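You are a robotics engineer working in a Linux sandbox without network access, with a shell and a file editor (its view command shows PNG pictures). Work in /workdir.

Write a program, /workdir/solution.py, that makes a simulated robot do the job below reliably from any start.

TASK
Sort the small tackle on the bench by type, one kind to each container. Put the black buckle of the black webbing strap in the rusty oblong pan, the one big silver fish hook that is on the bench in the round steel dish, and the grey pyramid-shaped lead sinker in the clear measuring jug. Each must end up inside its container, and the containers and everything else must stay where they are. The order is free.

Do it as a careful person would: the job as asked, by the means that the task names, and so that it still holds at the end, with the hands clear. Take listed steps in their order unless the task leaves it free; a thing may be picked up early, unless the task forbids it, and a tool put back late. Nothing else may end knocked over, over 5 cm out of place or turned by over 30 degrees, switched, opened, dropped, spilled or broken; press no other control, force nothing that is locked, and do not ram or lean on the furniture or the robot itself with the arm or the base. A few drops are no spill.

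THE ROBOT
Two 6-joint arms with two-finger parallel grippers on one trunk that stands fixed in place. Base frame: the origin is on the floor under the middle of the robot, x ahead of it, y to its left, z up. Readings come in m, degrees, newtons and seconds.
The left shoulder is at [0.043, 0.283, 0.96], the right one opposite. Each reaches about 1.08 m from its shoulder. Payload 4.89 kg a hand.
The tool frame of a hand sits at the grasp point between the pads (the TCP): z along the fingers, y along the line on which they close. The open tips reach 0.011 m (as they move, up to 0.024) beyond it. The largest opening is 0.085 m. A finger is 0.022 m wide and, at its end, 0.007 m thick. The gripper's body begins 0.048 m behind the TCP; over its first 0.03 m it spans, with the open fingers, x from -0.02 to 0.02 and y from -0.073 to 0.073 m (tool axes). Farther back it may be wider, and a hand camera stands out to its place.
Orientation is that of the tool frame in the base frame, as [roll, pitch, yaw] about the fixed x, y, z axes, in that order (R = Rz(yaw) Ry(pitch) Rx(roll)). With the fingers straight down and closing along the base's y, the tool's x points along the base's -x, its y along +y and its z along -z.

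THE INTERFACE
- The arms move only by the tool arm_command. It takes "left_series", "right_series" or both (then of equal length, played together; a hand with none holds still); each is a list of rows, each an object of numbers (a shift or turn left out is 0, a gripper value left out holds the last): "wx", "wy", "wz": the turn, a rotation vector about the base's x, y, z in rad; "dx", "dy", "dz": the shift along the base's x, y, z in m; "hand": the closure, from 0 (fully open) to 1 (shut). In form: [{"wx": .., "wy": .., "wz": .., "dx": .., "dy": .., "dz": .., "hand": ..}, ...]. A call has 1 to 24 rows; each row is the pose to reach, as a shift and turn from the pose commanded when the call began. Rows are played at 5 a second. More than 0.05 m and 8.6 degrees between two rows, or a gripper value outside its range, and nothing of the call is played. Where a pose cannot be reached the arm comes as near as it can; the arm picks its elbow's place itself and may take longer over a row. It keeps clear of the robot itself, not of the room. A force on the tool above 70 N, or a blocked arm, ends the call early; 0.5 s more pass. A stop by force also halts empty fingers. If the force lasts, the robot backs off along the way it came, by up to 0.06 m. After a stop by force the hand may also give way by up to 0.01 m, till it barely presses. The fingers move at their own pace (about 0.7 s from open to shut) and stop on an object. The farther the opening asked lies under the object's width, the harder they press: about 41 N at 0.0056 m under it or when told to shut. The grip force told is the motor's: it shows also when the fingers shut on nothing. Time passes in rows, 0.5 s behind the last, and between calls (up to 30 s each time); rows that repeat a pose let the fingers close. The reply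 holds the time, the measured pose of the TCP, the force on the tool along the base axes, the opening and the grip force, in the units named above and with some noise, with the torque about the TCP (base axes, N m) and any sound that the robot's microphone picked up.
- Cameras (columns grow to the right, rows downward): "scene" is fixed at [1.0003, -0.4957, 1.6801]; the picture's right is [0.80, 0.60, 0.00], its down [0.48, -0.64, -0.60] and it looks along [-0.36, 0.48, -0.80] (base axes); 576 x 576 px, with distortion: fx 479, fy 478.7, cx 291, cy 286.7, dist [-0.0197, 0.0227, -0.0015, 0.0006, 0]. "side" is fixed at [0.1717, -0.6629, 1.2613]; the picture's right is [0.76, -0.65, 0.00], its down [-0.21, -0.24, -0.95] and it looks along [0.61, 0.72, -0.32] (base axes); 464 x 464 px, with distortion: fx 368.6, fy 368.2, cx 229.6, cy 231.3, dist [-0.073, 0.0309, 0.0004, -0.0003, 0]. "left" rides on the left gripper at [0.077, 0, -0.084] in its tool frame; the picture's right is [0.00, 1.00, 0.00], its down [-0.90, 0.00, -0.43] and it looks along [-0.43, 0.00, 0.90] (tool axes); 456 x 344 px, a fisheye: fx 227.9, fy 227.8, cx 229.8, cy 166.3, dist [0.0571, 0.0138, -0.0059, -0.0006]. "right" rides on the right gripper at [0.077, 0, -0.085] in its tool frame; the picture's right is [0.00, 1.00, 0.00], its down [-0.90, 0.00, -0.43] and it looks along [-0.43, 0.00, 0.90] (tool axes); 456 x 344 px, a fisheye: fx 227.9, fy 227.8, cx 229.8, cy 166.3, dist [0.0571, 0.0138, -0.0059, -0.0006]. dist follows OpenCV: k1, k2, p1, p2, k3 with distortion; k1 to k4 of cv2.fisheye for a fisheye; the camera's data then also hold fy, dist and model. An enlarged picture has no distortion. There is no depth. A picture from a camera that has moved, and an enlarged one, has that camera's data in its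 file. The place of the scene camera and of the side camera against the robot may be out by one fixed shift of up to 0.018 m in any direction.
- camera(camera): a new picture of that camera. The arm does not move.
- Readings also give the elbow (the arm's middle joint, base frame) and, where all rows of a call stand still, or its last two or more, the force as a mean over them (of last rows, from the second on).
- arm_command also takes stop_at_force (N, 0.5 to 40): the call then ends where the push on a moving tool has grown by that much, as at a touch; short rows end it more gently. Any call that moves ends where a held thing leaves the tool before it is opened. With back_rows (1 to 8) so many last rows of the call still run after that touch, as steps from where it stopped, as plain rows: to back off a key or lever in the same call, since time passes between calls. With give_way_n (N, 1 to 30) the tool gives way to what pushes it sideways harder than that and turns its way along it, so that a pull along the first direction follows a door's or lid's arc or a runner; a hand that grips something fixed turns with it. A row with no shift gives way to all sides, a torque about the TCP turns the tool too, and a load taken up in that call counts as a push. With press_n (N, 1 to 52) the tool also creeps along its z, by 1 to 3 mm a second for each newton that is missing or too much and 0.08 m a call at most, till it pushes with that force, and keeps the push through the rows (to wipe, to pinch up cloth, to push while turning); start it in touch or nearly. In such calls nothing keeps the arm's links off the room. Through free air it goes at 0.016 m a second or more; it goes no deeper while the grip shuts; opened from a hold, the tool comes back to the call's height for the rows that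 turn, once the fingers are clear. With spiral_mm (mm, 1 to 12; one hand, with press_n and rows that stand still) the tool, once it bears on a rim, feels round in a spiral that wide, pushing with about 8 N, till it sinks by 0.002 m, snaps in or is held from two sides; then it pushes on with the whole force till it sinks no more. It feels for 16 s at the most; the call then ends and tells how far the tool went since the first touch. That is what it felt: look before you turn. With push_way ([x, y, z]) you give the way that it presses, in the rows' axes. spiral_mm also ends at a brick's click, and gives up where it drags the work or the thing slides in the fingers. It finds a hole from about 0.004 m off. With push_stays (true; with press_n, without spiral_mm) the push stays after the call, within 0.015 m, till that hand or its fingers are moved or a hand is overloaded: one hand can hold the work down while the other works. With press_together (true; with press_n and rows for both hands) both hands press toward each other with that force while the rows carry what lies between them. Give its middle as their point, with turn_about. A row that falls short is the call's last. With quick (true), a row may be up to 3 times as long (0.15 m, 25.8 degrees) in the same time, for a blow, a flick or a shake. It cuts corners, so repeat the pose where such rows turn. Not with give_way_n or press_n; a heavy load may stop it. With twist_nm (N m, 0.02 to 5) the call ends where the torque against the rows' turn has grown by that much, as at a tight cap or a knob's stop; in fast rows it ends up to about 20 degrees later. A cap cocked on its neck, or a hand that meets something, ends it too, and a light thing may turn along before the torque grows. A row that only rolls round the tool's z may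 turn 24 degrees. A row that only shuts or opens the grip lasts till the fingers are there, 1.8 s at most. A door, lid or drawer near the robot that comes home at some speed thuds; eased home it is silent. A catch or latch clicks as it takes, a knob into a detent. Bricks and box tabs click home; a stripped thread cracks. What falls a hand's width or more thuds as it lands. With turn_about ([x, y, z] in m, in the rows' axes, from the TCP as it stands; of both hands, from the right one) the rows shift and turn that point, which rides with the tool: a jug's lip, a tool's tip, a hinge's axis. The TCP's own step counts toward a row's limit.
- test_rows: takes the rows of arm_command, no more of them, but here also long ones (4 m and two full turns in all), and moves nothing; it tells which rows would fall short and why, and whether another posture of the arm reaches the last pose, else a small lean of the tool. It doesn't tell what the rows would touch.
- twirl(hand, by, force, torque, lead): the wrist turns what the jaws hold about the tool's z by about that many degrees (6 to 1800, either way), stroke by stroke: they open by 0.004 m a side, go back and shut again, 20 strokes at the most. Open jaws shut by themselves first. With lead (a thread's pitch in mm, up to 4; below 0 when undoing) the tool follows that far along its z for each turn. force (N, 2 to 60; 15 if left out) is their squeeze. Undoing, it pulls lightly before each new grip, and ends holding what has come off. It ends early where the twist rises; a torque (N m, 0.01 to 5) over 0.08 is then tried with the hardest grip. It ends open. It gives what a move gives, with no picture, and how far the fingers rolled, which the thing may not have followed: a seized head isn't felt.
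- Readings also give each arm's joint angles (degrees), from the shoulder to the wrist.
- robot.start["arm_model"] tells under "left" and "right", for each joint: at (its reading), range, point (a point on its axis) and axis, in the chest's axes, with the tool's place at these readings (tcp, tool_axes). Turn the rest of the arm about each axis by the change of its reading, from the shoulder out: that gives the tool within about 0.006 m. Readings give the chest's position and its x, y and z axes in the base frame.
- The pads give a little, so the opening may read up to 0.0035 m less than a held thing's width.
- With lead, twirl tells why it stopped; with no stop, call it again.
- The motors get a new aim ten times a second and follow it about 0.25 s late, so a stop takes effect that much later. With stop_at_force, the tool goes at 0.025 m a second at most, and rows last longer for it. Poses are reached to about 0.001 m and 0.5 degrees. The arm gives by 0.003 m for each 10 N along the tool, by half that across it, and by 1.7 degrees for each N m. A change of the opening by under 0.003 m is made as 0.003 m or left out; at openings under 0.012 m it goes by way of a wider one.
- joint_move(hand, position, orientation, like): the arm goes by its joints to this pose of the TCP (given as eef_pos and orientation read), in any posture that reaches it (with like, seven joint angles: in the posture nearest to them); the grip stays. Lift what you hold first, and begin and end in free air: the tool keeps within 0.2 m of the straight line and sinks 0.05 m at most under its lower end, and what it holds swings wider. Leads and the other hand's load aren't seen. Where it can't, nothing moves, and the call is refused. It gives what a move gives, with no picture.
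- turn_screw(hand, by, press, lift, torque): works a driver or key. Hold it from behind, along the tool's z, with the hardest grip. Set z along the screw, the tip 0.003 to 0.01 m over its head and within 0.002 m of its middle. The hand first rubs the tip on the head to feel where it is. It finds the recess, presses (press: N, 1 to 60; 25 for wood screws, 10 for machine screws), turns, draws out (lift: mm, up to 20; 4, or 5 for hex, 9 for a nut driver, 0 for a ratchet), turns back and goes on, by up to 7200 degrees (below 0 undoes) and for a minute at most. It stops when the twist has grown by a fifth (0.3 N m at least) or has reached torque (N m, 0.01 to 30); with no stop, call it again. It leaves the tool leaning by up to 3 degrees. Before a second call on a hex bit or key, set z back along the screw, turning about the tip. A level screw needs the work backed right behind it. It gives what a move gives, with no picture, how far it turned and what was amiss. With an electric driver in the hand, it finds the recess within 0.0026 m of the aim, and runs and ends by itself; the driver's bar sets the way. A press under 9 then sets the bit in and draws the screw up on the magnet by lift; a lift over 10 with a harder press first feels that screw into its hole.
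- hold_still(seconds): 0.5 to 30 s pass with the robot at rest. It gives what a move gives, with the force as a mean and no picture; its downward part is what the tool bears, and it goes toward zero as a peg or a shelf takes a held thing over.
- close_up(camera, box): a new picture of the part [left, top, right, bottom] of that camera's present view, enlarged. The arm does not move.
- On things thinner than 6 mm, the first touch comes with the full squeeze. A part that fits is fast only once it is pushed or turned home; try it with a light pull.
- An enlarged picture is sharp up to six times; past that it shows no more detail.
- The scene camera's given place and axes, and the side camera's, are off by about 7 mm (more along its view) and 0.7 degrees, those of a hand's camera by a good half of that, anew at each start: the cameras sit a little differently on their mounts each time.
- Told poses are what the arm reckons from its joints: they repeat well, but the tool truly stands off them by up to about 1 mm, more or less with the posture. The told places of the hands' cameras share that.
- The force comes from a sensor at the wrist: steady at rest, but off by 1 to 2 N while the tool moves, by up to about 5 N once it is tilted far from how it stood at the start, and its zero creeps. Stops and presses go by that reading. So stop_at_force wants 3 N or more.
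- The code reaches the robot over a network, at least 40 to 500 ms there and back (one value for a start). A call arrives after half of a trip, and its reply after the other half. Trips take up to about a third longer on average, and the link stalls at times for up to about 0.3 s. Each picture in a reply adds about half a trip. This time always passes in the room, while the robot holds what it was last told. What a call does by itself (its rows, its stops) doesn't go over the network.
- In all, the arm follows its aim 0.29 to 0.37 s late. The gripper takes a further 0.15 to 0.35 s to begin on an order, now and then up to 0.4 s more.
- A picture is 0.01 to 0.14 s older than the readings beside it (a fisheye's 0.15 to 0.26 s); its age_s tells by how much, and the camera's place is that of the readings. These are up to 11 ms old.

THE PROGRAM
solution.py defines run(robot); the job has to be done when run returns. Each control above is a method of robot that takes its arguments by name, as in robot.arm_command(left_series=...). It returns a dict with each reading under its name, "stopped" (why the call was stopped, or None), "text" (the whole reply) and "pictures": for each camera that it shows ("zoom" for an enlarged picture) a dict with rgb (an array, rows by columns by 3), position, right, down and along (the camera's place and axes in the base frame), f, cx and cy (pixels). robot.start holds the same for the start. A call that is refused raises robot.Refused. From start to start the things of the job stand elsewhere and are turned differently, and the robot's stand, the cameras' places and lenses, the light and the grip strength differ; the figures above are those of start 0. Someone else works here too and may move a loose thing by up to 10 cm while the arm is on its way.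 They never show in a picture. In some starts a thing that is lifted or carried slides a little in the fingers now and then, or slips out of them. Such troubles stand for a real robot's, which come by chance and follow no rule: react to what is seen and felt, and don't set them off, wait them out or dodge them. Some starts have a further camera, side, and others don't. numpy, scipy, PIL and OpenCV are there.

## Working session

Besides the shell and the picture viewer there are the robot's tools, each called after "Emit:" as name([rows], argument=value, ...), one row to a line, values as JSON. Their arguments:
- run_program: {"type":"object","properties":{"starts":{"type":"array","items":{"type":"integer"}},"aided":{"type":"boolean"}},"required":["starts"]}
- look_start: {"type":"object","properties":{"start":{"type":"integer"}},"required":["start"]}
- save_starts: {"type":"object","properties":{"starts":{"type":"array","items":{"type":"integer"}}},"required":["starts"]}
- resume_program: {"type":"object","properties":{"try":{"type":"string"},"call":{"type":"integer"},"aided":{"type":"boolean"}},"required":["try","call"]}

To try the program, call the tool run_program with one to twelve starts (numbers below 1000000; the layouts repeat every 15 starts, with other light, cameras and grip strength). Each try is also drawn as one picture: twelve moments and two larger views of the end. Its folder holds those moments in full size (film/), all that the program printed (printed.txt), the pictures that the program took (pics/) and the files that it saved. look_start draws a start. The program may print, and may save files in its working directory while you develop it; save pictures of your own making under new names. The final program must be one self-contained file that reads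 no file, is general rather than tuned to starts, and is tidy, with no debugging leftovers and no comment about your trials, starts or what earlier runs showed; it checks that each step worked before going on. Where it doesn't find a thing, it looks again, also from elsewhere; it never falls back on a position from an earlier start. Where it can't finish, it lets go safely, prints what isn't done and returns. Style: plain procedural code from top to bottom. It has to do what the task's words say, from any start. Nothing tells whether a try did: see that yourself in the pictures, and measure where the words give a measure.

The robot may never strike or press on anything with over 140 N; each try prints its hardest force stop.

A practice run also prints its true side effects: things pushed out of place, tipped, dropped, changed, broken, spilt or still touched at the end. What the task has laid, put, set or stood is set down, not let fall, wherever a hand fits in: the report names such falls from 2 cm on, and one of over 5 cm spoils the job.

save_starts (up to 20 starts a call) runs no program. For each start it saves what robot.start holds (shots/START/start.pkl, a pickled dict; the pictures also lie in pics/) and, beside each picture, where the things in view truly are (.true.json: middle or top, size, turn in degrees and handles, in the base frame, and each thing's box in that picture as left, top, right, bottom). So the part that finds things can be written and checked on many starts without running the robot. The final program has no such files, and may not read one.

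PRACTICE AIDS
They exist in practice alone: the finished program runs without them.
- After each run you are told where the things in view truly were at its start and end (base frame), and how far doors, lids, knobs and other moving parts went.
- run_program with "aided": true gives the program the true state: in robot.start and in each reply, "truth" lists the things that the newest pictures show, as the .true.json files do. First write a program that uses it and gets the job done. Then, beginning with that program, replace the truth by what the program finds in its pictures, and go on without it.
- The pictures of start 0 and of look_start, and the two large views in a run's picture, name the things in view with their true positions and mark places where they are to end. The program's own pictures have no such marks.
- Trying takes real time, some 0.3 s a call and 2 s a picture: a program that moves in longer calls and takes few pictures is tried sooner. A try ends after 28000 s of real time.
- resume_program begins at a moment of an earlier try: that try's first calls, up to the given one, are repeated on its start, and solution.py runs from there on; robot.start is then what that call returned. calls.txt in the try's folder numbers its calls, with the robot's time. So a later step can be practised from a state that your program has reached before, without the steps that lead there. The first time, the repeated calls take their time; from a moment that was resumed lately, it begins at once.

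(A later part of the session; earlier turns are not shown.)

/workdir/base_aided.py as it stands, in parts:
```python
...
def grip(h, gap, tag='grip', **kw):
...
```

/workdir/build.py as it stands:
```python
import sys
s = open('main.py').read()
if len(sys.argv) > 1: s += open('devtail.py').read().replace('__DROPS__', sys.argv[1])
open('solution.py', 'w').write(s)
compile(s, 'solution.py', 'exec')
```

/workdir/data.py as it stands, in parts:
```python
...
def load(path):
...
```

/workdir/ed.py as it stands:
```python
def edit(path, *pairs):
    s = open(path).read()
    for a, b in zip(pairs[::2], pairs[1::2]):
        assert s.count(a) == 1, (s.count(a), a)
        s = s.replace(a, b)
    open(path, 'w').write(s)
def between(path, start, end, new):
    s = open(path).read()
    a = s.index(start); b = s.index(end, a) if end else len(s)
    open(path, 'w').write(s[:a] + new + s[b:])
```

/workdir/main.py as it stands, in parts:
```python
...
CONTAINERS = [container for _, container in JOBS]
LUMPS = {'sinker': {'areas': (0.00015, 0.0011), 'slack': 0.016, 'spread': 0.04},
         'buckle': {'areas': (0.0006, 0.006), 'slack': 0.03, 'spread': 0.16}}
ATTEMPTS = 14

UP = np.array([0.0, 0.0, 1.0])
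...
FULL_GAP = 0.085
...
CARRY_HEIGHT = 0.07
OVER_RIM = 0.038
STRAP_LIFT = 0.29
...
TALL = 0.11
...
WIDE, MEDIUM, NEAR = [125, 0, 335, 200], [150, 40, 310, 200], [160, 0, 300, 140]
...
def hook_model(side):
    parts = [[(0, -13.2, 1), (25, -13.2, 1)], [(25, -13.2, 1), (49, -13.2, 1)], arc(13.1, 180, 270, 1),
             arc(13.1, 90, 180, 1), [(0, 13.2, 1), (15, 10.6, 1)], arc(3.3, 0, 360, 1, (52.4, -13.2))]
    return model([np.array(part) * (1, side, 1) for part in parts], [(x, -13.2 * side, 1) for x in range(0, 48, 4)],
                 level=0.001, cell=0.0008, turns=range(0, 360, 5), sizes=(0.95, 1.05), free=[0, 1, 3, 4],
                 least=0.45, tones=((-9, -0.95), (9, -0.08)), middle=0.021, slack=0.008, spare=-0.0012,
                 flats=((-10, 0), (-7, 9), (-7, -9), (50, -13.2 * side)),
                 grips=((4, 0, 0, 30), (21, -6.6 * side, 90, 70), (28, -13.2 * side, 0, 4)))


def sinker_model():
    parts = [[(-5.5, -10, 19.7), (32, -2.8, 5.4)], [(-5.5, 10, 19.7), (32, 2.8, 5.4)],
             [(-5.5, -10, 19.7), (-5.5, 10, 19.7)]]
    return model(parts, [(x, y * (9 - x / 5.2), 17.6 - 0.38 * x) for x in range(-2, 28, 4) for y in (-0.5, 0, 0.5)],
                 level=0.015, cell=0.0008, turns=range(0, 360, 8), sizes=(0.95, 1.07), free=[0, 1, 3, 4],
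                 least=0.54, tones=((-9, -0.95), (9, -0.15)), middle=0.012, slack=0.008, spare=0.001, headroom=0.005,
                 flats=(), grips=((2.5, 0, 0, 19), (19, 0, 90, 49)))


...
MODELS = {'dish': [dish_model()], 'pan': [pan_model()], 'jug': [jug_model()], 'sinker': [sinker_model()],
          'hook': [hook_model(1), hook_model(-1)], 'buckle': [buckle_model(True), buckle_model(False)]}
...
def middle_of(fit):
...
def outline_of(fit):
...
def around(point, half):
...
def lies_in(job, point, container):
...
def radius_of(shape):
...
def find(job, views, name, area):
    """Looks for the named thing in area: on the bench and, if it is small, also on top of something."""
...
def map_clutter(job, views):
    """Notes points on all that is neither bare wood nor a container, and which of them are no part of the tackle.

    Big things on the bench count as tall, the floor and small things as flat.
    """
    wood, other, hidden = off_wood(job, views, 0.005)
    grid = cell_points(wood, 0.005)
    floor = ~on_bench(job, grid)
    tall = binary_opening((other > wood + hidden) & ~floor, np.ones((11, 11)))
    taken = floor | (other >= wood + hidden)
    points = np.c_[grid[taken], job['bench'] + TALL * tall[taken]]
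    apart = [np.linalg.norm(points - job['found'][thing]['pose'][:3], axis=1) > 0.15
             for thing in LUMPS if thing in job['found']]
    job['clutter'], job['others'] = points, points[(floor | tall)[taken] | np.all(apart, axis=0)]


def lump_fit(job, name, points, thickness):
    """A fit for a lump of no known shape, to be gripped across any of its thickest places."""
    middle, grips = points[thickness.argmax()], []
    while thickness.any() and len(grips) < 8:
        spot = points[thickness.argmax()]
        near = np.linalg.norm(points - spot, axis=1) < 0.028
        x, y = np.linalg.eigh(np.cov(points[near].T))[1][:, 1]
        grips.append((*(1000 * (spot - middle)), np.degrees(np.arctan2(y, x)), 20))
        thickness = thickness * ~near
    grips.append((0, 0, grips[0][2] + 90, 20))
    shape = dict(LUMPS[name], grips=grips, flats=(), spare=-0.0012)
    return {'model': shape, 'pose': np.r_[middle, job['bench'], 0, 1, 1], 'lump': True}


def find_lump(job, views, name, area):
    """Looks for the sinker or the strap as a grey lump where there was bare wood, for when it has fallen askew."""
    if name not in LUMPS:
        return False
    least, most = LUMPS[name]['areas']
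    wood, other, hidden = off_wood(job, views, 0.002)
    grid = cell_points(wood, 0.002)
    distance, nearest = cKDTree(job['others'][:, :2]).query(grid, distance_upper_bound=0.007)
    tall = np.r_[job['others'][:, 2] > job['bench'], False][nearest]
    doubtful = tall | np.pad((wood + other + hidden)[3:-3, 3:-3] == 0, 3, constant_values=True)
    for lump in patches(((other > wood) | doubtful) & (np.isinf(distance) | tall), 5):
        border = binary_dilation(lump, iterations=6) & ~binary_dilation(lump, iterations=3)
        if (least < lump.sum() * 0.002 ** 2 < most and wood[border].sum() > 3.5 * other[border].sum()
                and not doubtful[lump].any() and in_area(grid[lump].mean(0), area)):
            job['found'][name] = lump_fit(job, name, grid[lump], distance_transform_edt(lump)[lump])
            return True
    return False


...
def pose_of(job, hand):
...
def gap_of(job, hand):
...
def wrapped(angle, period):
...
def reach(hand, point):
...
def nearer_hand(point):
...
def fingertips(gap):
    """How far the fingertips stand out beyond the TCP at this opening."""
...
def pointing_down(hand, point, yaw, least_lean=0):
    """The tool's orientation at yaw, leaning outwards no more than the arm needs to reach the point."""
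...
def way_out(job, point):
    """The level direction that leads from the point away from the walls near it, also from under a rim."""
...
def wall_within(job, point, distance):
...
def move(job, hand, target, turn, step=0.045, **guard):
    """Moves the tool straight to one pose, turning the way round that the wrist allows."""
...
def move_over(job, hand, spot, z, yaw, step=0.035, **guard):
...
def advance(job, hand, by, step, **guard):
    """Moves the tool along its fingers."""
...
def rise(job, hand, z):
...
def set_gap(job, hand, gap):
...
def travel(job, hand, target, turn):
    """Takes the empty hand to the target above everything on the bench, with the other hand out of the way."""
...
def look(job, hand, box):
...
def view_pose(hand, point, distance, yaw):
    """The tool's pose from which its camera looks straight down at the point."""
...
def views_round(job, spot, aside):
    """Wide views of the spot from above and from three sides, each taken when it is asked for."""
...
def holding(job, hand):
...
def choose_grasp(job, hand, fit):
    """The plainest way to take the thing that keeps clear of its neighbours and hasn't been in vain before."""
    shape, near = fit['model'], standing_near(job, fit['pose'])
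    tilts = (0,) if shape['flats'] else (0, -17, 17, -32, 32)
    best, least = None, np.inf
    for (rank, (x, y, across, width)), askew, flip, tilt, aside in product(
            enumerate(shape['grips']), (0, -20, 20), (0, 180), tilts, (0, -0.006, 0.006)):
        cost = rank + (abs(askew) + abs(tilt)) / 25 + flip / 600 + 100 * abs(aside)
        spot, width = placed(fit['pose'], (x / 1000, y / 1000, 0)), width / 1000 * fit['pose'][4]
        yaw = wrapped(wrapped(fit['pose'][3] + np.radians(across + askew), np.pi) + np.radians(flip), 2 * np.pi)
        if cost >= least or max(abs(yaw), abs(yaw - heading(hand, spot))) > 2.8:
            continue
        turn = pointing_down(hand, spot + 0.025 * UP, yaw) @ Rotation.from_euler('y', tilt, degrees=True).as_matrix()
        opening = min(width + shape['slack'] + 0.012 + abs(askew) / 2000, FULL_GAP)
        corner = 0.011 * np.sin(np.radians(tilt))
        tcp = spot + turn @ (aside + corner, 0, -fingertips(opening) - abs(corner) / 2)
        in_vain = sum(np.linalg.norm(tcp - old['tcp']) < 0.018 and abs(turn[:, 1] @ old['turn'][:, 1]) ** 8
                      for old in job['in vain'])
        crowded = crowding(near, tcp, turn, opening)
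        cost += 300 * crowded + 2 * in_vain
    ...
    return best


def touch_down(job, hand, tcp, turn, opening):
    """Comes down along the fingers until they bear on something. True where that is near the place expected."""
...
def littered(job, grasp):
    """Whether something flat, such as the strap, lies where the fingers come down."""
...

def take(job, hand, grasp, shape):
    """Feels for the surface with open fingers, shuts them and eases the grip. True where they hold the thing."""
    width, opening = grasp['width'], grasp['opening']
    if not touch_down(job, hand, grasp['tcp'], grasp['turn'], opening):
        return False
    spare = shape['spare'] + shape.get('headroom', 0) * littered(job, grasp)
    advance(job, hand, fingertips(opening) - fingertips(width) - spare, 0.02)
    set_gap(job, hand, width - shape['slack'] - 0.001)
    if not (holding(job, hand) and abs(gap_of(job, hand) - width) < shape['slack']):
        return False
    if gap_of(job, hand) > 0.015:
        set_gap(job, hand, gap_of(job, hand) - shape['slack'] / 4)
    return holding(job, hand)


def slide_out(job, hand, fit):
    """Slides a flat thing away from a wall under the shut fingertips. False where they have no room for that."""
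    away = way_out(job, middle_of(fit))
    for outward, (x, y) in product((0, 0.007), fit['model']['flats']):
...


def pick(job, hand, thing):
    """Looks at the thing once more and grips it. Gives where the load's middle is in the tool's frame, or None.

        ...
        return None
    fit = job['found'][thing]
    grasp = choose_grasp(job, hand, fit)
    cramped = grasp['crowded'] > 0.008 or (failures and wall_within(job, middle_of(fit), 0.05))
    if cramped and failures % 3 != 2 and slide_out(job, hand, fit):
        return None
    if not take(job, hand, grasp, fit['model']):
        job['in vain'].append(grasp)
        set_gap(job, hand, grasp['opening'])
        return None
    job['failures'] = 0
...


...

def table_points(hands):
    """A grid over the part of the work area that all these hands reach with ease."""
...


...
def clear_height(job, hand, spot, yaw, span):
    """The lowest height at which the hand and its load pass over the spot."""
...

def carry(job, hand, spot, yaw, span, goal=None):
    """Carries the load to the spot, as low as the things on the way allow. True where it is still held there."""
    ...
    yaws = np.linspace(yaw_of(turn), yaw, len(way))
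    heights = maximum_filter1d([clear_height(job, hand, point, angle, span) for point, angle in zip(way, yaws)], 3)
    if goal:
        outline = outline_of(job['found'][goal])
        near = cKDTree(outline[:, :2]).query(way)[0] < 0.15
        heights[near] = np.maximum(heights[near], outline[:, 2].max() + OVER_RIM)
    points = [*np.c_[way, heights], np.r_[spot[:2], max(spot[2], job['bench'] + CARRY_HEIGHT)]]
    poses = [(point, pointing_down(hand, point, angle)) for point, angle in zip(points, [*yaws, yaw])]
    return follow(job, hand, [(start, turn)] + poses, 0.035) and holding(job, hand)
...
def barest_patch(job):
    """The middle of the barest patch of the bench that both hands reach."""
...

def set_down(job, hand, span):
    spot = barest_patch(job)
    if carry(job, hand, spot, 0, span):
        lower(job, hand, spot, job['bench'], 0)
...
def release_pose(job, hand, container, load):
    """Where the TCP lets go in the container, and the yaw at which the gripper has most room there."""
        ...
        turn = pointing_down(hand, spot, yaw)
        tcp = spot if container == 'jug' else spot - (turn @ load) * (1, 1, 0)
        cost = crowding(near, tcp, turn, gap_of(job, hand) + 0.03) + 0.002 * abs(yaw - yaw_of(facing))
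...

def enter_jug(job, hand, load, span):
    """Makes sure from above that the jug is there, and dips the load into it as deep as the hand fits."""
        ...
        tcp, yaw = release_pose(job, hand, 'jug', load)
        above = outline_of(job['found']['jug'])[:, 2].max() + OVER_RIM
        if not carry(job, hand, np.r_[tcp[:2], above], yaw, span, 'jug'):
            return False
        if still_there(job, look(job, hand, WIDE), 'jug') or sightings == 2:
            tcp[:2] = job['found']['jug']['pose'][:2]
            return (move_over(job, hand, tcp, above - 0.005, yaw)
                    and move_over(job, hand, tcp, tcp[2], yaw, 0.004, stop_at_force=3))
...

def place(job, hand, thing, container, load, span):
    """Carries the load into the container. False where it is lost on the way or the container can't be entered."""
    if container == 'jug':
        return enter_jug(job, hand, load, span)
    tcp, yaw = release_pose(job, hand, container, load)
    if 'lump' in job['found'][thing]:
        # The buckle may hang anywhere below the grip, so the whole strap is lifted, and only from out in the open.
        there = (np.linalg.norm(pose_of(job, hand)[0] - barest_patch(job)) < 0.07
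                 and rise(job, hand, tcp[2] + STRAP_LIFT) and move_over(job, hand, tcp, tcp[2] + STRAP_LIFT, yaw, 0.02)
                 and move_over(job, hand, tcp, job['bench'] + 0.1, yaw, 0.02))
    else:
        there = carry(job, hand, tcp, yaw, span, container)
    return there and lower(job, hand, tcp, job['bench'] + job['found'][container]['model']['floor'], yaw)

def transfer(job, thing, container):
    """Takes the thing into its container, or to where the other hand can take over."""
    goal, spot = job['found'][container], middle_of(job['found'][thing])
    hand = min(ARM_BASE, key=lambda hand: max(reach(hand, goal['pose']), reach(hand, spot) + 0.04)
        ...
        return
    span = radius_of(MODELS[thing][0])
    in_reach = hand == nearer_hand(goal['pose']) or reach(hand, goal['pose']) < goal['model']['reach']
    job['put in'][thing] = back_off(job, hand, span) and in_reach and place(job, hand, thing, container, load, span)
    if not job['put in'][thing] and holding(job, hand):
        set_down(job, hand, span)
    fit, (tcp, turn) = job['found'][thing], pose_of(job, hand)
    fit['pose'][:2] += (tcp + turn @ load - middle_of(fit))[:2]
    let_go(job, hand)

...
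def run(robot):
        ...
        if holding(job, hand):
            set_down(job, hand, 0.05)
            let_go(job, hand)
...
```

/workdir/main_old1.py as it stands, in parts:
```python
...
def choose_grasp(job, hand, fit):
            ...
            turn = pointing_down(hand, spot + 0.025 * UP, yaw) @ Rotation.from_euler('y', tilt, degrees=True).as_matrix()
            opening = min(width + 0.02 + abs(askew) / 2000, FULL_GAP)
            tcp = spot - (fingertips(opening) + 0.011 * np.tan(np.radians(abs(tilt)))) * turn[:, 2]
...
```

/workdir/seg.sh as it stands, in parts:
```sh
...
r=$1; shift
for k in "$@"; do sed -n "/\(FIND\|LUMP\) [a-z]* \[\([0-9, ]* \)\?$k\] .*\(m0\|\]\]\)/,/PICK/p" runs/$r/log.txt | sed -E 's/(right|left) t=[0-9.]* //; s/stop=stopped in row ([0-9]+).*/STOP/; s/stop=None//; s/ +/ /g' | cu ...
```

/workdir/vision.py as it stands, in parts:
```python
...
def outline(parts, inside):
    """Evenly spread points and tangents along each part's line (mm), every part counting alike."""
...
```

```bash
cd /workdir && for r in 24 36 41 43 45; do python story.py 019_start$r sinker | cut -c1-900; done; grep -n -B6 -A3 'above\|70 N\|exceed' runs/019_start43/log.txt | sed -E 's/ +/ /g' | cut -c1-220 | head -20; grep 'FIND jug' runs/019_start45/log.txt | sed -E 's/ +/ /g' | cut -c1-110
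```

```text
019_start24 <T 465,272,9 t4> 3:448,268m.74 15:448,268m.74 16:448,268m.73 G-180/0/-166w02 touch23 GOT DROP@451,268,30
 <T 559,-103,23 t101> x18..x37 END
 x96..x115 END

019_start36 <T 470,281,9 t4> 3:480,269m.77 15:480,269m.74 16:480,269m.74 G180/0/131w019 touch23 GOT DROP@479,270,30
 <T 725,-161,7 t89> x18..x20 21:729,-146m.78 22:729,-147m.57 G180/-32/-28w049 touch19 miss; <T 724,-167,7 t89> x24 25:728,-153m.55 26:728,-153m.63 G180/-32/-25w05 touch19 miss; <T 723,-174,7 t89> 28:726,-158m.75 L29:722,-170 G180/0/79w02 touch61 miss; 34:726,-158m.76 35:726,-159m.72 G180/-32/-21w049 touch19 miss; 37:725,-164m.76 38:725,-164m.75 G-180/0/-127w019 touch40 miss; 40:725,-164m.76 L41:722,-176 G-180/0/99w02 touch61 miss; 46:726,-164m.75 47:726,-164m.75 G-180/0/-127w019 touch21 GOT DROP@706,-189,34
 <T 727,-159,7 t89> 49:741,-156m.72 50:741,-156m.69 G-180/32/-176w019 touch23 GOT PLACED
 <T 769,-303,11 t89> x53 x54 55:776,-319m.68 END
 82:776,-318m.60 END

019_start41 <T 525,80,7 t5> 3:540,87m.72 15:540,87m.71 16:540,87m.71 G-180/0/-153w02 touch21 GOT DROP@538,87,29
 <T 700,-85,7 t4> 18:715,-77m.76 19:715,-78m.76 G-180/0/-154w02 touch20 GOT DROP@713,-79,22
 <T 787,-114,2 t162> x21 22:780,-129m.65 23:779,-129m.61 G-180/32/-129w017 touch77 miss; x25 x26 27:779,-129m.65 28:779,-130m.66 G-180/32/-129w018 touch76 miss; x30 31:779,-129m.64 G180/32/162w045 touch18 miss; <T 796,-107,2 t162> 37:788,-122m.79 38:788,-122m.79 G180/32/176w052 touch14 miss; <T 799,-98,2 t162> 40:791,-113m.78 41:791,-113m.74 G180/32/176w051 touch14 miss; <T 801,-87,2 t162> 43:794,-102m.76 G180/32/177w051 touch14 miss; <T 801,-80,2 t162> 49:794,-95m.77 50:794,-95m.78 G180/32/178w051 touch13 miss; <T 802,-72,2 t162> 52:796,-87m.79 53:796,-87m.74 G180/32/160w051 touch16 miss; <T 806,-67,2 t162> 55:799,-82m.77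 G180/32/177w051 touch13 miss; <T 806,-58,2 t162> 61:800,-74m.77 62:800,-74m.78 G180/32/179w052 touch13 miss; <T 806,-50,2 t162> 64:800,-66m.78 65:800,-66m.78 G180/32/162w051 touch16 miss; <T 811,-44,2 t162> 67:804,-60m.77 G180/32/159w052 touch16 miss; END
 100:807,-55m.76 101:807,-55m.76 G180/32/176w052 touch14 miss; <T 814,-32,2 t162> 103:807,-47m.76 104:808,-47m.75 G180/32/140w051 touch13 miss; <T 820,-28,2 t162> 106:813,-44m.76 G180/32/138w053 touch14 miss; <T 824,-23,2 t162> 112:816,-39m.72 113:816,-38m.74 G180/32/159w048 touch17 miss; <T 826,-17,2 t162> 115:818,-33m.67 x116 G180/32/159w045 touch18 miss; <T 828,-11,2 t162> 118:820,-27m.69 G180/32/139w046 touch15 miss; <T 836,-9,2 t162> 124:828,-24m.67 125:828,-24m.68 G180/32/137w05 touch14 miss; <T 842,-6,2 t162> 127:833,-21m.68 128:833,-20m.72 G180/32/135w051 touch14 miss; <T 855,2,2 t162> 130:846,-12m.74 G179/32/127w05 touch47 miss; 136:845,-12m.71 137:846,-12m.75 G179/32/128w052 touch46 miss; 139:845,-12m.72 140:846,-12m.74 G179/32/128w052 touch45 miss; 142:845,-12m.73 G179/32/127w049 touch47 miss; 148:845,-12m.72 149:846,-12m.75 G179/33/168w052 touch14 miss; <T 857,9,2 t162> 151:8

019_start43 <T 477,122,9 t4> 3:493,124m.76 15:493,124m.73 16:493,124m.75 G-180/0/-175w019 touch22 GOT DROP@491,123,24
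 <T 764,-48,22 t101> x18..x37 END
 x87..x106 END

019_start45 <T 569,31,9 t4> 3:566,47m.74 15:567,47m.75 16:567,49m.74 G180/0/96w02 touch22 GOT DROP@567,46,24
 <T 792,-47,4 t162> x18 19:795,-63m.79 20:796,-62m.77 G-180/17/-165w052 touch18 GOT DROP@787,-44,23
 <T 745,-167,6 t89> x22..x26 L23:734,-158 L27:734,-156 G180/32/98w02 touch22 GOT touch134 touch45 setdown
 <T 711,-11,6 t89> 37:694,-16m.77 38:694,-16m.77 G-180/0/-172w02 touch22 GOT PLACED
 <T 1012,-258,10 t89> 41:996,-260m.68 END
 63:996,-260m.68 END

FIND jug [3, 4, 5, 6, 10, 11, 12, 13] [ 0.36 -0.5 1.04 0.64] [ 0.8733 -0.2458 0. 6.0577 1.0105 1. ] m0.59 [0.6
FIND jug [14] [ 0.73 -0.39 1.01 -0.11] [ 0.8742 -0.2453 0. 6.0782 1.0086 1. ] m0.72 [0.74 0.73 0.72] [ 0.15 -0
FIND jug [17] [ 0.73 -0.39 1.01 -0.11] [ 0.8738 -0.2456 0. 6.0806 1.0067 1. ] m0.72 [0.75 0.73 0.71] [ 0.17 -0
FIND jug [21] [ 0.73 -0.39 1.01 -0.11] [ 0.8738 -0.2451 0. 6.0792 1.0082 1. ] m0.72 [0.75 0.73 0.72] [ 0.15 -0
FIND jug [31] [0] False
FIND jug [32] [ 0.73 -0.39 1.01 -0.11] [ 0.9333 -0.3037 0. 0.1797 1.0088 1. ] m0.62 [0.7 0.66 0.61] [ 0.07 -0.
FIND jug [33] [0] False
FIND jug [34] [ 0.79 -0.44 1.07 -0.16] [ 0.9751 -0.28 0. 6.223 1.002 1. ] m0.65 [0.64 0.66 0.66] [ 0.11 -0.21]
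FIND jug [35] [0] False
FIND jug [36] [ 0.84 -0.42 1.12 -0.14] [ 1.0011 -0.2673 0. 0.0568 1.004 1. ] m0.53 [0.52 0.64 0.54] [-0.18 -0.
FIND jug [39] [0] [ 1.0013 -0.2672 0. 0.0568 1.004 1. ] m0.54 [0.63 0.66 0.52] [-0.05 -0.18]
FIND jug [40] [ 0.86 -0.41 1.14 -0.13] [ 0.9959 -0.2673 0. 0.0281 1.0031 1. ] m0.54 [0.57 0.63 0.52] [-0.12 -0
FIND jug [62] [ 0.86 -0.41 1.14 -0.13] [ 0.9969 -0.2671 0. 0.0261 1.003 1. ] m0.53 [0.57 0.63 0.52] [-0.18 -0.
```

```bash
cd /workdir && python dv.py 4 380 019_start24 19 20 019_start43 19 20 019_start41 38 019_start45 27 31 32; sed -n '/LUMP sinker \[27/,/SET_DOWN/p' runs/019_start45/log.txt | grep -v picture | sed -E 's/ +/ /g; s/stop=None//; s/\(right hand\)|\(left hand\)//' | cut -c1-170 | sed -n '8,22p'; grep -o 'stop=stopped[^;]*' runs/019_start43/log.txt | sed 's/row [0-9]*//' | sort | uniq -c
```

```text
littered False
 move right t=217.4 p=[ 0.7325 -0.1476 0.0247] o=[-179.8, 31.7, 97.7] F=[-1.0, 0.0, 1.0] gap=0.0576 gf=0.0  off=1.0 
 grip right t=219.1 p=[ 0.7331 -0.1474 0.0258] o=[-180.0, 31.7, 97.6] F=[0.2, -0.4, 3.8] gap=0.02 gf=66.8 
 grip right t=220.5 p=[ 0.7326 -0.1474 0.0258] o=[179.9, 31.7, 97.5] F=[0.8, -0.9, 3.5] gap=0.02 gf=29.0 
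PICK ['right', 'sinker'] ok
 move right t=222.3 p=[ 0.7435 -0.1196 0.0297] o=[-180.0, 31.7, 97.6] F=[-0.7, -0.6, -0.1] gap=0.02 gf=29.5  off=1.2 
 way [0.055 0.184 0.184 0.184 0.185 0.185 0.185 0.185 0.185 0.184]
 move right t=226.2 p=[ 0.8743 -0.2454 0.1841] o=[-179.9, 0.0, 85.2] F=[0.7, -0.5, -1.3] gap=0.02 gf=28.9  off=0.6 
FIND jug [31] [0] False
 move right t=228.4 p=[ 0.8443 -0.3161 0.3332] o=[176.2, -0.2, 85.0] F=[0.2, 0.1, -0.7] gap=0.02 gf=29.1  off=0.4 
FIND jug [32] [ 0.73 -0.39 1.01 -0.11] [ 0.9333 -0.3037 0. 0.1797 1.0088 1. ] m0.62 [0.7 0.66 0.61] [ 0.07 -0.19]
 way [0.363 0.185 0.185 0.185 0.19 0.19 0.184]
 move right t=232.8 p=[ 0.9335 -0.3037 0.1891] o=[174.5, 0.4, 89.9] F=[-2.7, 0.2, 6.5] gap=0.02 gf=28.8  off=4.8 
FIND jug [33] [0] False
 move right t=235.1 p=[ 0.8865 -0.3729 0.3274] o=[172.2, -0.7, 90.0] F=[-0.7, 0.5, -1.0] gap=0.02 gf=29.2  off=4.6 
      5 stop=stopped in  (left hand): the force on the tool changed by as much as was asked
      5 stop=stopped in  (right hand): the force on the tool changed by as much as was asked
      1 stop=stopped in  (right hand): the force on the tool passed its limit at 77 N (the readings are from after the stop)
```

View /workdir/tmp/a.png

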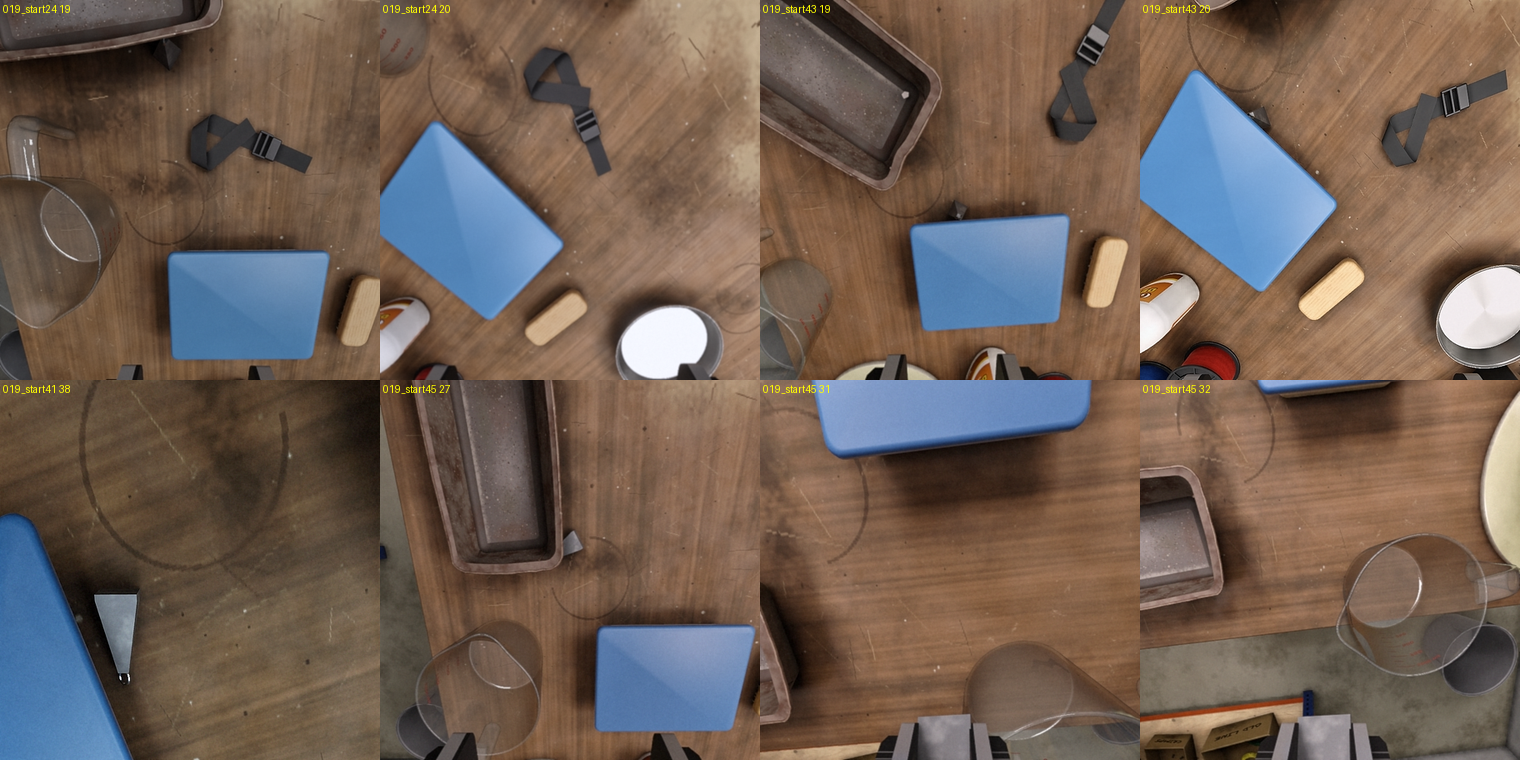

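```bash
cd /workdir && grep -B7 -A2 'passed its limit' runs/019_start43/log.txt | sed -E 's/ +/ /g; s/stop=None//; s/\(right hand\)|\(left hand\)//' | cut -c1-190; cat > t_d.py <<'E'
import re, glob, numpy as np
for p in sorted(glob.glob('runs/0[01]*/log.txt')):
    if p<'runs/009': continue
    L=open(p).read().split('\n'); cur=None
    for i,l in enumerate(L):
        m=re.match(r"PICK \['\w+', '(\w+)'\] ok",l)
        if m: cur=m.group(1)
        if cur=='sinker' and l.startswith('   move') and ('left the tool' in l or 'stop=dropped' in l):
            q=np.array(re.search(r'p=\[([^\]]*)\]',l).group(1).split(),float); res='lost'; n=0; d=None
            for k in L[i:]:
                m=re.match(r'FIND sinker \[[\d, ]+\] \[[^\]]*\] \[([^\]]*)\]',k) or re.match(r'LUMP sinker \[[\d, ]+\] \[([^\]]*)\]',k)
                if m and d is None: d=round(1000*np.linalg.norm(np.array(m.group(1).split()[:2],float)-q[:2]))
                if k.startswith('PICK'):
                    n+=1
                    if k.endswith('ok'): res='ok'; break
                if k.startswith('PUT_AWAY'): res='in' if 'Not' not in k else 'lost'; break
            print(p[6:8]+'.'+p[14:16], 'S' if 'left the' in l else 'D', 'z%d'%(q[2]*1000), 'd',d, res, n, end=' | ')
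E
python t_d.py
```

```text
 grip right t=546.9 p=[ 0.6494 -0.193 0.3352] o=[-179.8, 0.2, 134.1] F=[0.4, 0.1, -0.4] gap=0.0617 gf=0.1 
 move right t=549.1 p=[ 0.5739 -0.046 0.1897] o=[179.9, 0.3, 169.5] F=[0.7, -0.2, 0.2] gap=0.0617 gf=0.0  off=0.3 
 move right t=550.6 p=[ 0.5736 -0.0461 0.1482] o=[179.8, -0.2, 169.9] F=[0.5, -0.3, 0.2] gap=0.0617 gf=0.2  off=0.6 
 move right t=557.3 p=[ 0.5743 -0.0461 0.0351] o=[-180.0, 0.2, 169.3] F=[-0.2, -0.5, 0.4] gap=0.0617 gf=0.1  off=0.6 {'stop_at_force': 4}
 move right t=560.0 p=[ 0.5746 -0.046 0.0223] o=[-179.9, 0.2, 169.3] F=[0.6, -0.3, 1.2] gap=0.062 gf=0.2 stop=stopped in row 10 : the force on the tool changed by as much as was asked; the c
littered False
 move right t=561.4 p=[ 0.5744 -0.0462 0.0263] o=[-180.0, 0.2, 169.3] F=[0.2, 0.1, -0.2] gap=0.0617 gf=0.1  off=0.7 
 grip right t=563.8 p=[ 0.5748 -0.0453 0.0296] o=[-179.8, 0.2, 169.3] F=[-0.2, -0.5, 1.1] gap=0.002 gf=13.2 stop=stopped in row 1 : the force on the tool passed its limit at 77 N (the readin
PICK ['right', 'buckle'] ok
PLACE ['right', 'buckle', 'pan'] False
12.32 S z69 d 23 ok 1 | 12.34 S z184 d 41 ok 1 | 12.35 S z70 d 10 ok 1 | 13.32 S z70 d 24 ok 1 | 13.32 S z70 d 23 ok 1 | 13.32 S z69 d 16 ok 1 | 13.32 S z69 d 17 ok 1 | 13.32 S z70 d 61 ok 1 | 13.34 S z69 d 86 ok 1 | 13.34 S z69 d 51 ok 1 | 13.34 S z69 d 56 ok 1 | 15.25 D z69 d 22 ok 1 | 15.25 D z185 d 26 ok 3 | 15.25 D z184 d 98 ok 1 | 15.26 D z184 d 190 ok 6 | 15.26 D z82 d 31 lost 7 | 15.26 D z184 d 105 ok 1 | 15.27 D z184 d 10 ok 2 | 15.27 D z184 d 24 ok 1 | 15.27 D z184 d 99 ok 1 | 15.30 D z184 d 80 ok 1 | 15.30 D z185 d 73 ok 1 | 15.30 D z185 d 17 ok 2 | 16.21 D z70 d None lost 0 | 16.21 D z175 d 94 lost 5 | 16.22 D z184 d 99 ok 2 | 16.22 D z184 d 50 ok 1 | 16.23 D z184 d 94 ok 1 | 16.23 D z185 d 183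 lost 1 | 16.24 D z183 d 61 ok 1 | 16.24 D z184 d 107 lost 12 | 16.28 D z184 d 46 ok 4 | 16.28 D z184 d 5 ok 1 | 16.28 S z125 d 17 ok 1 | 18.50 S z70 d 67 ok 1 | 18.54 S z69 d 52 ok 1 | 18.56 S z69 d 77 ok 1 | 19.22 D z184 d 136 ok 1 | 19.22 D z184 d 14 ok 1 | 19.22 S z137 d 17 in 0 | 19.24 D z184 d None lost 0 | 19.36 D z156 d 100 ok 7 | 19.36 D z109 d 48 ok 1 | 19.41 D z70 d 5 ok 1 | 19.41 D z171 d 62 lost 12 | 19.43 D z149 d None lost 0 | 19.45 D z185 d 61 ok 1 | 19.45 D z184 d 59 ok 1 | 
```

```bash
cd /workdir && cp main.py main_old4.py && cat > e10.py <<'E'
from ed import *
import re
s=open('main.py').read(); s=s.replace(' slack=0.008,',''); open('main.py','w').write(s)
between('main.py', "LUMPS = {", "ATTEMPTS", """LUMPS = {'sinker': {'areas': (0.00015, 0.0011), 'spread': 0.04, 'gaps': (0.005, 0.06), 'spare': 0.001},
         'buckle': {'areas': (0.0006, 0.006), 'spread': 0.16, 'gaps': (0, 0.04), 'spare': -0.0012}}
""")
edit('main.py',
'''def lump_fit(job, name, points, thickness):
    """A fit for a lump of no known shape, to be gripped across any of its thickest places."""
    middle, grips''', '''def lump_fit(job, name, spot, grips):
    """A fit for a thing of which no more is known than where to grip it."""
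    shape = dict(LUMPS[name], grips=grips, flats=())
    return {'model': shape, 'pose': np.r_[spot[:2], job['bench'], 0, 1, 1], 'lump': True}


def lump_grips(points, thickness):
    """The thickest place of a lump, and grips across this and its other thick places."""
    middle, grips''',
"""    grips.append((0, 0, grips[0][2] + 90, 20))
    shape = dict(LUMPS[name], grips=grips, flats=(), spare=-0.0012)
    return {'model': shape, 'pose': np.r_[middle, job['bench'], 0, 1, 1], 'lump': True}
""", """    return middle, grips + [(0, 0, grips[0][2] + 90, 20)]
""",
"lump_fit(job, name, grid[lump], distance_transform_edt(lump)[lump])", "lump_fit(job, name, *lump_grips(grid[lump], distance_transform_edt(lump)[lump]))",
"grips=((2.5, 0, 0, 19), (19, 0, 90, 49)))", "grips=((2.5, 0, 0, 19),))",
"opening = min(width + shape['slack'] + 0.012 + abs(askew) / 2000, FULL_GAP)", "opening = min(width + 0.02 + abs(askew) / 2000, FULL_GAP)",
)
between('main.py', 'def take(', 'def slide_out(', '''def take(job, hand, grasp, shape):
    """Feels for the surface with open fingers, shuts them and eases the grip. True where they hold the thing."""
    width, opening = grasp['width'], grasp['opening']
    narrowest, widest = shape.get('gaps', (width - 0.008, width + 0.008))
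    if not touch_down(job, hand, grasp['tcp'], grasp['turn'], opening):
        return False
    # The tips reach further as the fingers shut, so the hand draws back first.
    spare = shape['spare'] + shape.get('headroom', 0) * littered(job, grasp)
    advance(job, hand, fingertips(opening) - max(fingertips(width) + spare, fingertips(narrowest) - 0.002), 0.02)
    set_gap(job, hand, narrowest - 0.001)
    if not (holding(job, hand) and narrowest < gap_of(job, hand) < widest):
        return False
    if gap_of(job, hand) > 0.015 and 'gaps' not in shape:
        set_gap(job, hand, gap_of(job, hand) - 0.002)
    return holding(job, hand)


''')
between('main.py', 'def pick(', 'def table_points(', '''def look_closely(job, hand, thing, as_lump):
    """Looks at the thing once more just before it is gripped. False where it isn't seen at its place."""
    fit = job['found'][thing]
    spot = middle_of(fit)
    if as_lump or 'lump' in fit:
        return find_lump(job, list(views_round(job, spot, 0.1)), thing, around(spot, LUMPS[thing]['spread']))
    aside = 0.035 * wall_within(job, spot, 0.03) * way_out(job, spot)
    travel(job, hand, *view_pose(hand, spot + aside, 0.28, wrapped(fit['pose'][3], np.pi)))
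    return find(job, [look(job, hand, NEAR)], thing, around(spot, 0.04))


def pick(job, hand, thing):
    """Grips the thing. Gives the load's middle in the tool's frame, its span and how low it may hang, or None.

    Close to a wall, a flat thing is slid into the open and the sinker is pinched out of there however it lies.
    Every third try in a row does without that, and takes the buckle by its strap.
    """
    failures = job['failures']
    job['failures'] += 1
    third = failures % 3 == 2
    if not look_closely(job, hand, thing, third and thing == 'buckle') and not failures:
        return None
    fit = job['found'][thing]
    spot, grasp = middle_of(fit), choose_grasp(job, hand, fit)
    if not third and (grasp['crowded'] > 0.008 or (failures and wall_within(job, spot, 0.05))):
        if slide_out(job, hand, fit):
            return None
        if thing == 'sinker':
            x, y, _ = way_out(job, spot)
            fit = job['found'][thing] = lump_fit(job, thing, spot, [(0, 0, np.degrees(np.arctan2(y, x)), 48)])
            grasp = choose_grasp(job, hand, fit)
    if not take(job, hand, grasp, fit['model']):
        job['in vain'].append(grasp)
        set_gap(job, hand, grasp['opening'])
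        return None
    job['failures'] = 0
    (tcp, turn), span = pose_of(job, hand), radius_of(MODELS[thing][0])
    if 'lump' in fit:
        return {'middle': np.zeros(3), 'span': span, 'droop': span * (thing == 'sinker')}
    return {'middle': (spot - tcp) @ turn, 'span': span, 'droop': 1.3 * span * abs(turn[2, 0])}


def back_off(job, hand, load):
    """Draws a load just gripped out from under any rim, so that lifting it can't catch there."""
    tcp, turn = pose_of(job, hand)
    if not wall_within(job, tcp, load['span'] + 0.015) or any(lies_in(job, tcp, name) for name in CONTAINERS):
        return True
    return move(job, hand, tcp + 0.03 * way_out(job, tcp) + 0.005 * UP, turn, 0.01)


''')
edit('main.py',
"def carry(job, hand, spot, yaw, span, goal=None):", "def carry(job, hand, spot, yaw, load, goal=None):",
"    heights = maximum_filter1d([clear_height(job, hand, point, angle, span) for point, angle in zip(way, yaws)], 3)\n",
"    heights = maximum_filter1d([clear_height(job, hand, *step, load['span']) for step in zip(way, yaws)], 3)\n",
"""        heights[near] = np.maximum(heights[near], outline[:, 2].max() + OVER_RIM)
    points = [*np.c_[way, heights], np.r_[spot[:2], max(spot[2], job['bench'] + CARRY_HEIGHT)]]
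""", """        heights[near] = np.maximum(heights[near], max(outline[:, 2].max() + OVER_RIM, spot[2]))
    points = np.c_[way + way[-1:], [*heights, max(spot[2], job['bench'] + CARRY_HEIGHT)]] + load['droop'] * UP
""",
"def set_down(job, hand, span):", "def set_down(job, hand, load):",
"if carry(job, hand, spot, 0, span):", "if carry(job, hand, spot, 0, load):",
"spot - (turn @ load) * (1, 1, 0)", "spot - (turn @ load['middle']) * (1, 1, 0)",
"def enter_jug(job, hand, load, span):", "def enter_jug(job, hand, load):",
"""        above = outline_of(job['found']['jug'])[:, 2].max() + OVER_RIM
        if not carry(job, hand, np.r_[tcp[:2], above], yaw, span, 'jug'):
""", """        dip = load['span'] * abs(pointing_down(hand, tcp + 0.08 * UP, yaw)[2, 0])
        above = outline_of(job['found']['jug'])[:, 2].max() + OVER_RIM + dip
        if not carry(job, hand, np.r_[tcp[:2], above], yaw, load, 'jug'):
""",
"move_over(job, hand, tcp, above - 0.005, yaw)", "move_over(job, hand, tcp, above + load['droop'] - 0.005, yaw)",
"def place(job, hand, thing, container, load, span):", "def place(job, hand, thing, container, load):",
"""    if container == 'jug':
        return enter_jug(job, hand, load, span)
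    tcp, yaw = release_pose(job, hand, container, load)
    if 'lump' in job['found'][thing]:
        # The buckle may hang anywhere below the grip, so the whole strap is lifted, and only from out in the open.
        there = (np.linalg.norm(pose_of(job, hand)[0] - barest_patch(job)) < 0.07
                 and rise(job, hand, tcp[2] + STRAP_LIFT) and move_over(job, hand, tcp, tcp[2] + STRAP_LIFT, yaw, 0.02)
                 and move_over(job, hand, tcp, job['bench'] + 0.1, yaw, 0.02))
    else:
        there = carry(job, hand, tcp, yaw, span, container)
""", """    if container == 'jug':
        return enter_jug(job, hand, load)
    tcp, yaw = release_pose(job, hand, container, load)
    if 'lump' in job['found'][thing]:
        # The buckle may hang anywhere below the grip, so the whole strap is lifted.
        there = (rise(job, hand, tcp[2] + STRAP_LIFT) and move_over(job, hand, tcp, tcp[2] + STRAP_LIFT, yaw, 0.02)
                 and move_over(job, hand, tcp, job['bench'] + 0.1, yaw, 0.02))
    else:
        there = carry(job, hand, tcp, yaw, load, container)
""",
'''    """Takes the thing into its container, or to where the other hand can take over."""
''', '''    """Takes the thing into its container, or into the open for the other hand or a better grip to take over."""
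''',
"""    span = radius_of(MODELS[thing][0])
    in_reach = hand == nearer_hand(goal['pose']) or reach(hand, goal['pose']) < goal['model']['reach']
    job['put in'][thing] = back_off(job, hand, span) and in_reach and place(job, hand, thing, container, load, span)
    if not job['put in'][thing] and holding(job, hand):
        set_down(job, hand, span)
    fit, (tcp, turn) = job['found'][thing], pose_of(job, hand)
    fit['pose'][:2] += (tcp + turn @ load - middle_of(fit))[:2]
""", """    fit = job['found'][thing]
    in_reach = hand == nearer_hand(goal['pose']) or reach(hand, goal['pose']) < goal['model']['reach']
    ready = in_reach and ('lump' not in fit or np.linalg.norm(pose_of(job, hand)[0] - barest_patch(job)) < 0.07)
    job['put in'][thing] = back_off(job, hand, load) and ready and place(job, hand, thing, container, load)
    if not job['put in'][thing] and holding(job, hand):
        set_down(job, hand, load)
    tcp, turn = pose_of(job, hand)
    fit['pose'][:2] += (tcp + turn @ load['middle'] - middle_of(fit))[:2]
""",
"set_down(job, hand, 0.05)", "set_down(job, hand, {'span': 0.05, 'droop': 0.02})",
)
E
python e10.py && grep -n 'slack\|span' main.py | cut -c1-140; python build.py "{'only':['sinker'],'sinker':[(20,150)]*4}"
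```

```text
545:def crowding(points, tcp, turn, gap, span=0):
546:    """By how much the points come nearer than is comfortable to the gripper, its camera and a load of this span."""
550:    gripper = np.max([abs(y) - wide, abs(x) - np.maximum(thick, span), z - 0.024], axis=0)
556:    """The points of obstacles that stand up from the bench within the gripper's span of the point."""
841:    """Grips the thing. Gives the load's middle in the tool's frame, its span and how low it may hang, or None.
865:    (tcp, turn), span = pose_of(job, hand), radius_of(MODELS[thing][0])
867:        return {'middle': np.zeros(3), 'span': span, 'droop': span * (thing == 'sinker')}
868:    return {'middle': (spot - tcp) @ turn, 'span': span, 'droop': 1.3 * span * abs(turn[2, 0])}
874:    if not wall_within(job, tcp, load['span'] + 0.015) or any(lies_in(job, tcp, name) for name in CONTAINERS):
897:def clear_height(job, hand, spot, yaw, span):
902:        if crowding(near, tcp - 0.004 * UP, pointing_down(hand, tcp, yaw), gap_of(job, hand) + 0.02, span + 0.01) <= 0:
915:    heights = maximum_filter1d([clear_height(job, hand, *step, load['span']) for step in zip(way, yaws)], 3)
974:        dip = load['span'] * abs(pointing_down(hand, tcp + 0.08 * UP, yaw)[2, 0])
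1065:            set_down(job, hand, {'span': 0.05, 'droop': 0.02})
```

```bash
cd /workdir && python - <<'E'
from ed import *
edit('main.py', "    job['clutter'], job['others'] = points, points[(floor | tall)[taken] | np.all(apart, axis=0)]\n",
"    job['clutter'] = np.r_[points, points[tall[taken]] - TALL / 2 * UP]\n    job['others'] = points[(floor | tall)[taken] | np.all(apart, axis=0)]\n")
E
python build.py "{'only':['sinker'],'sinker':[(40,150)]*4}"
```

```text
(no output)
```

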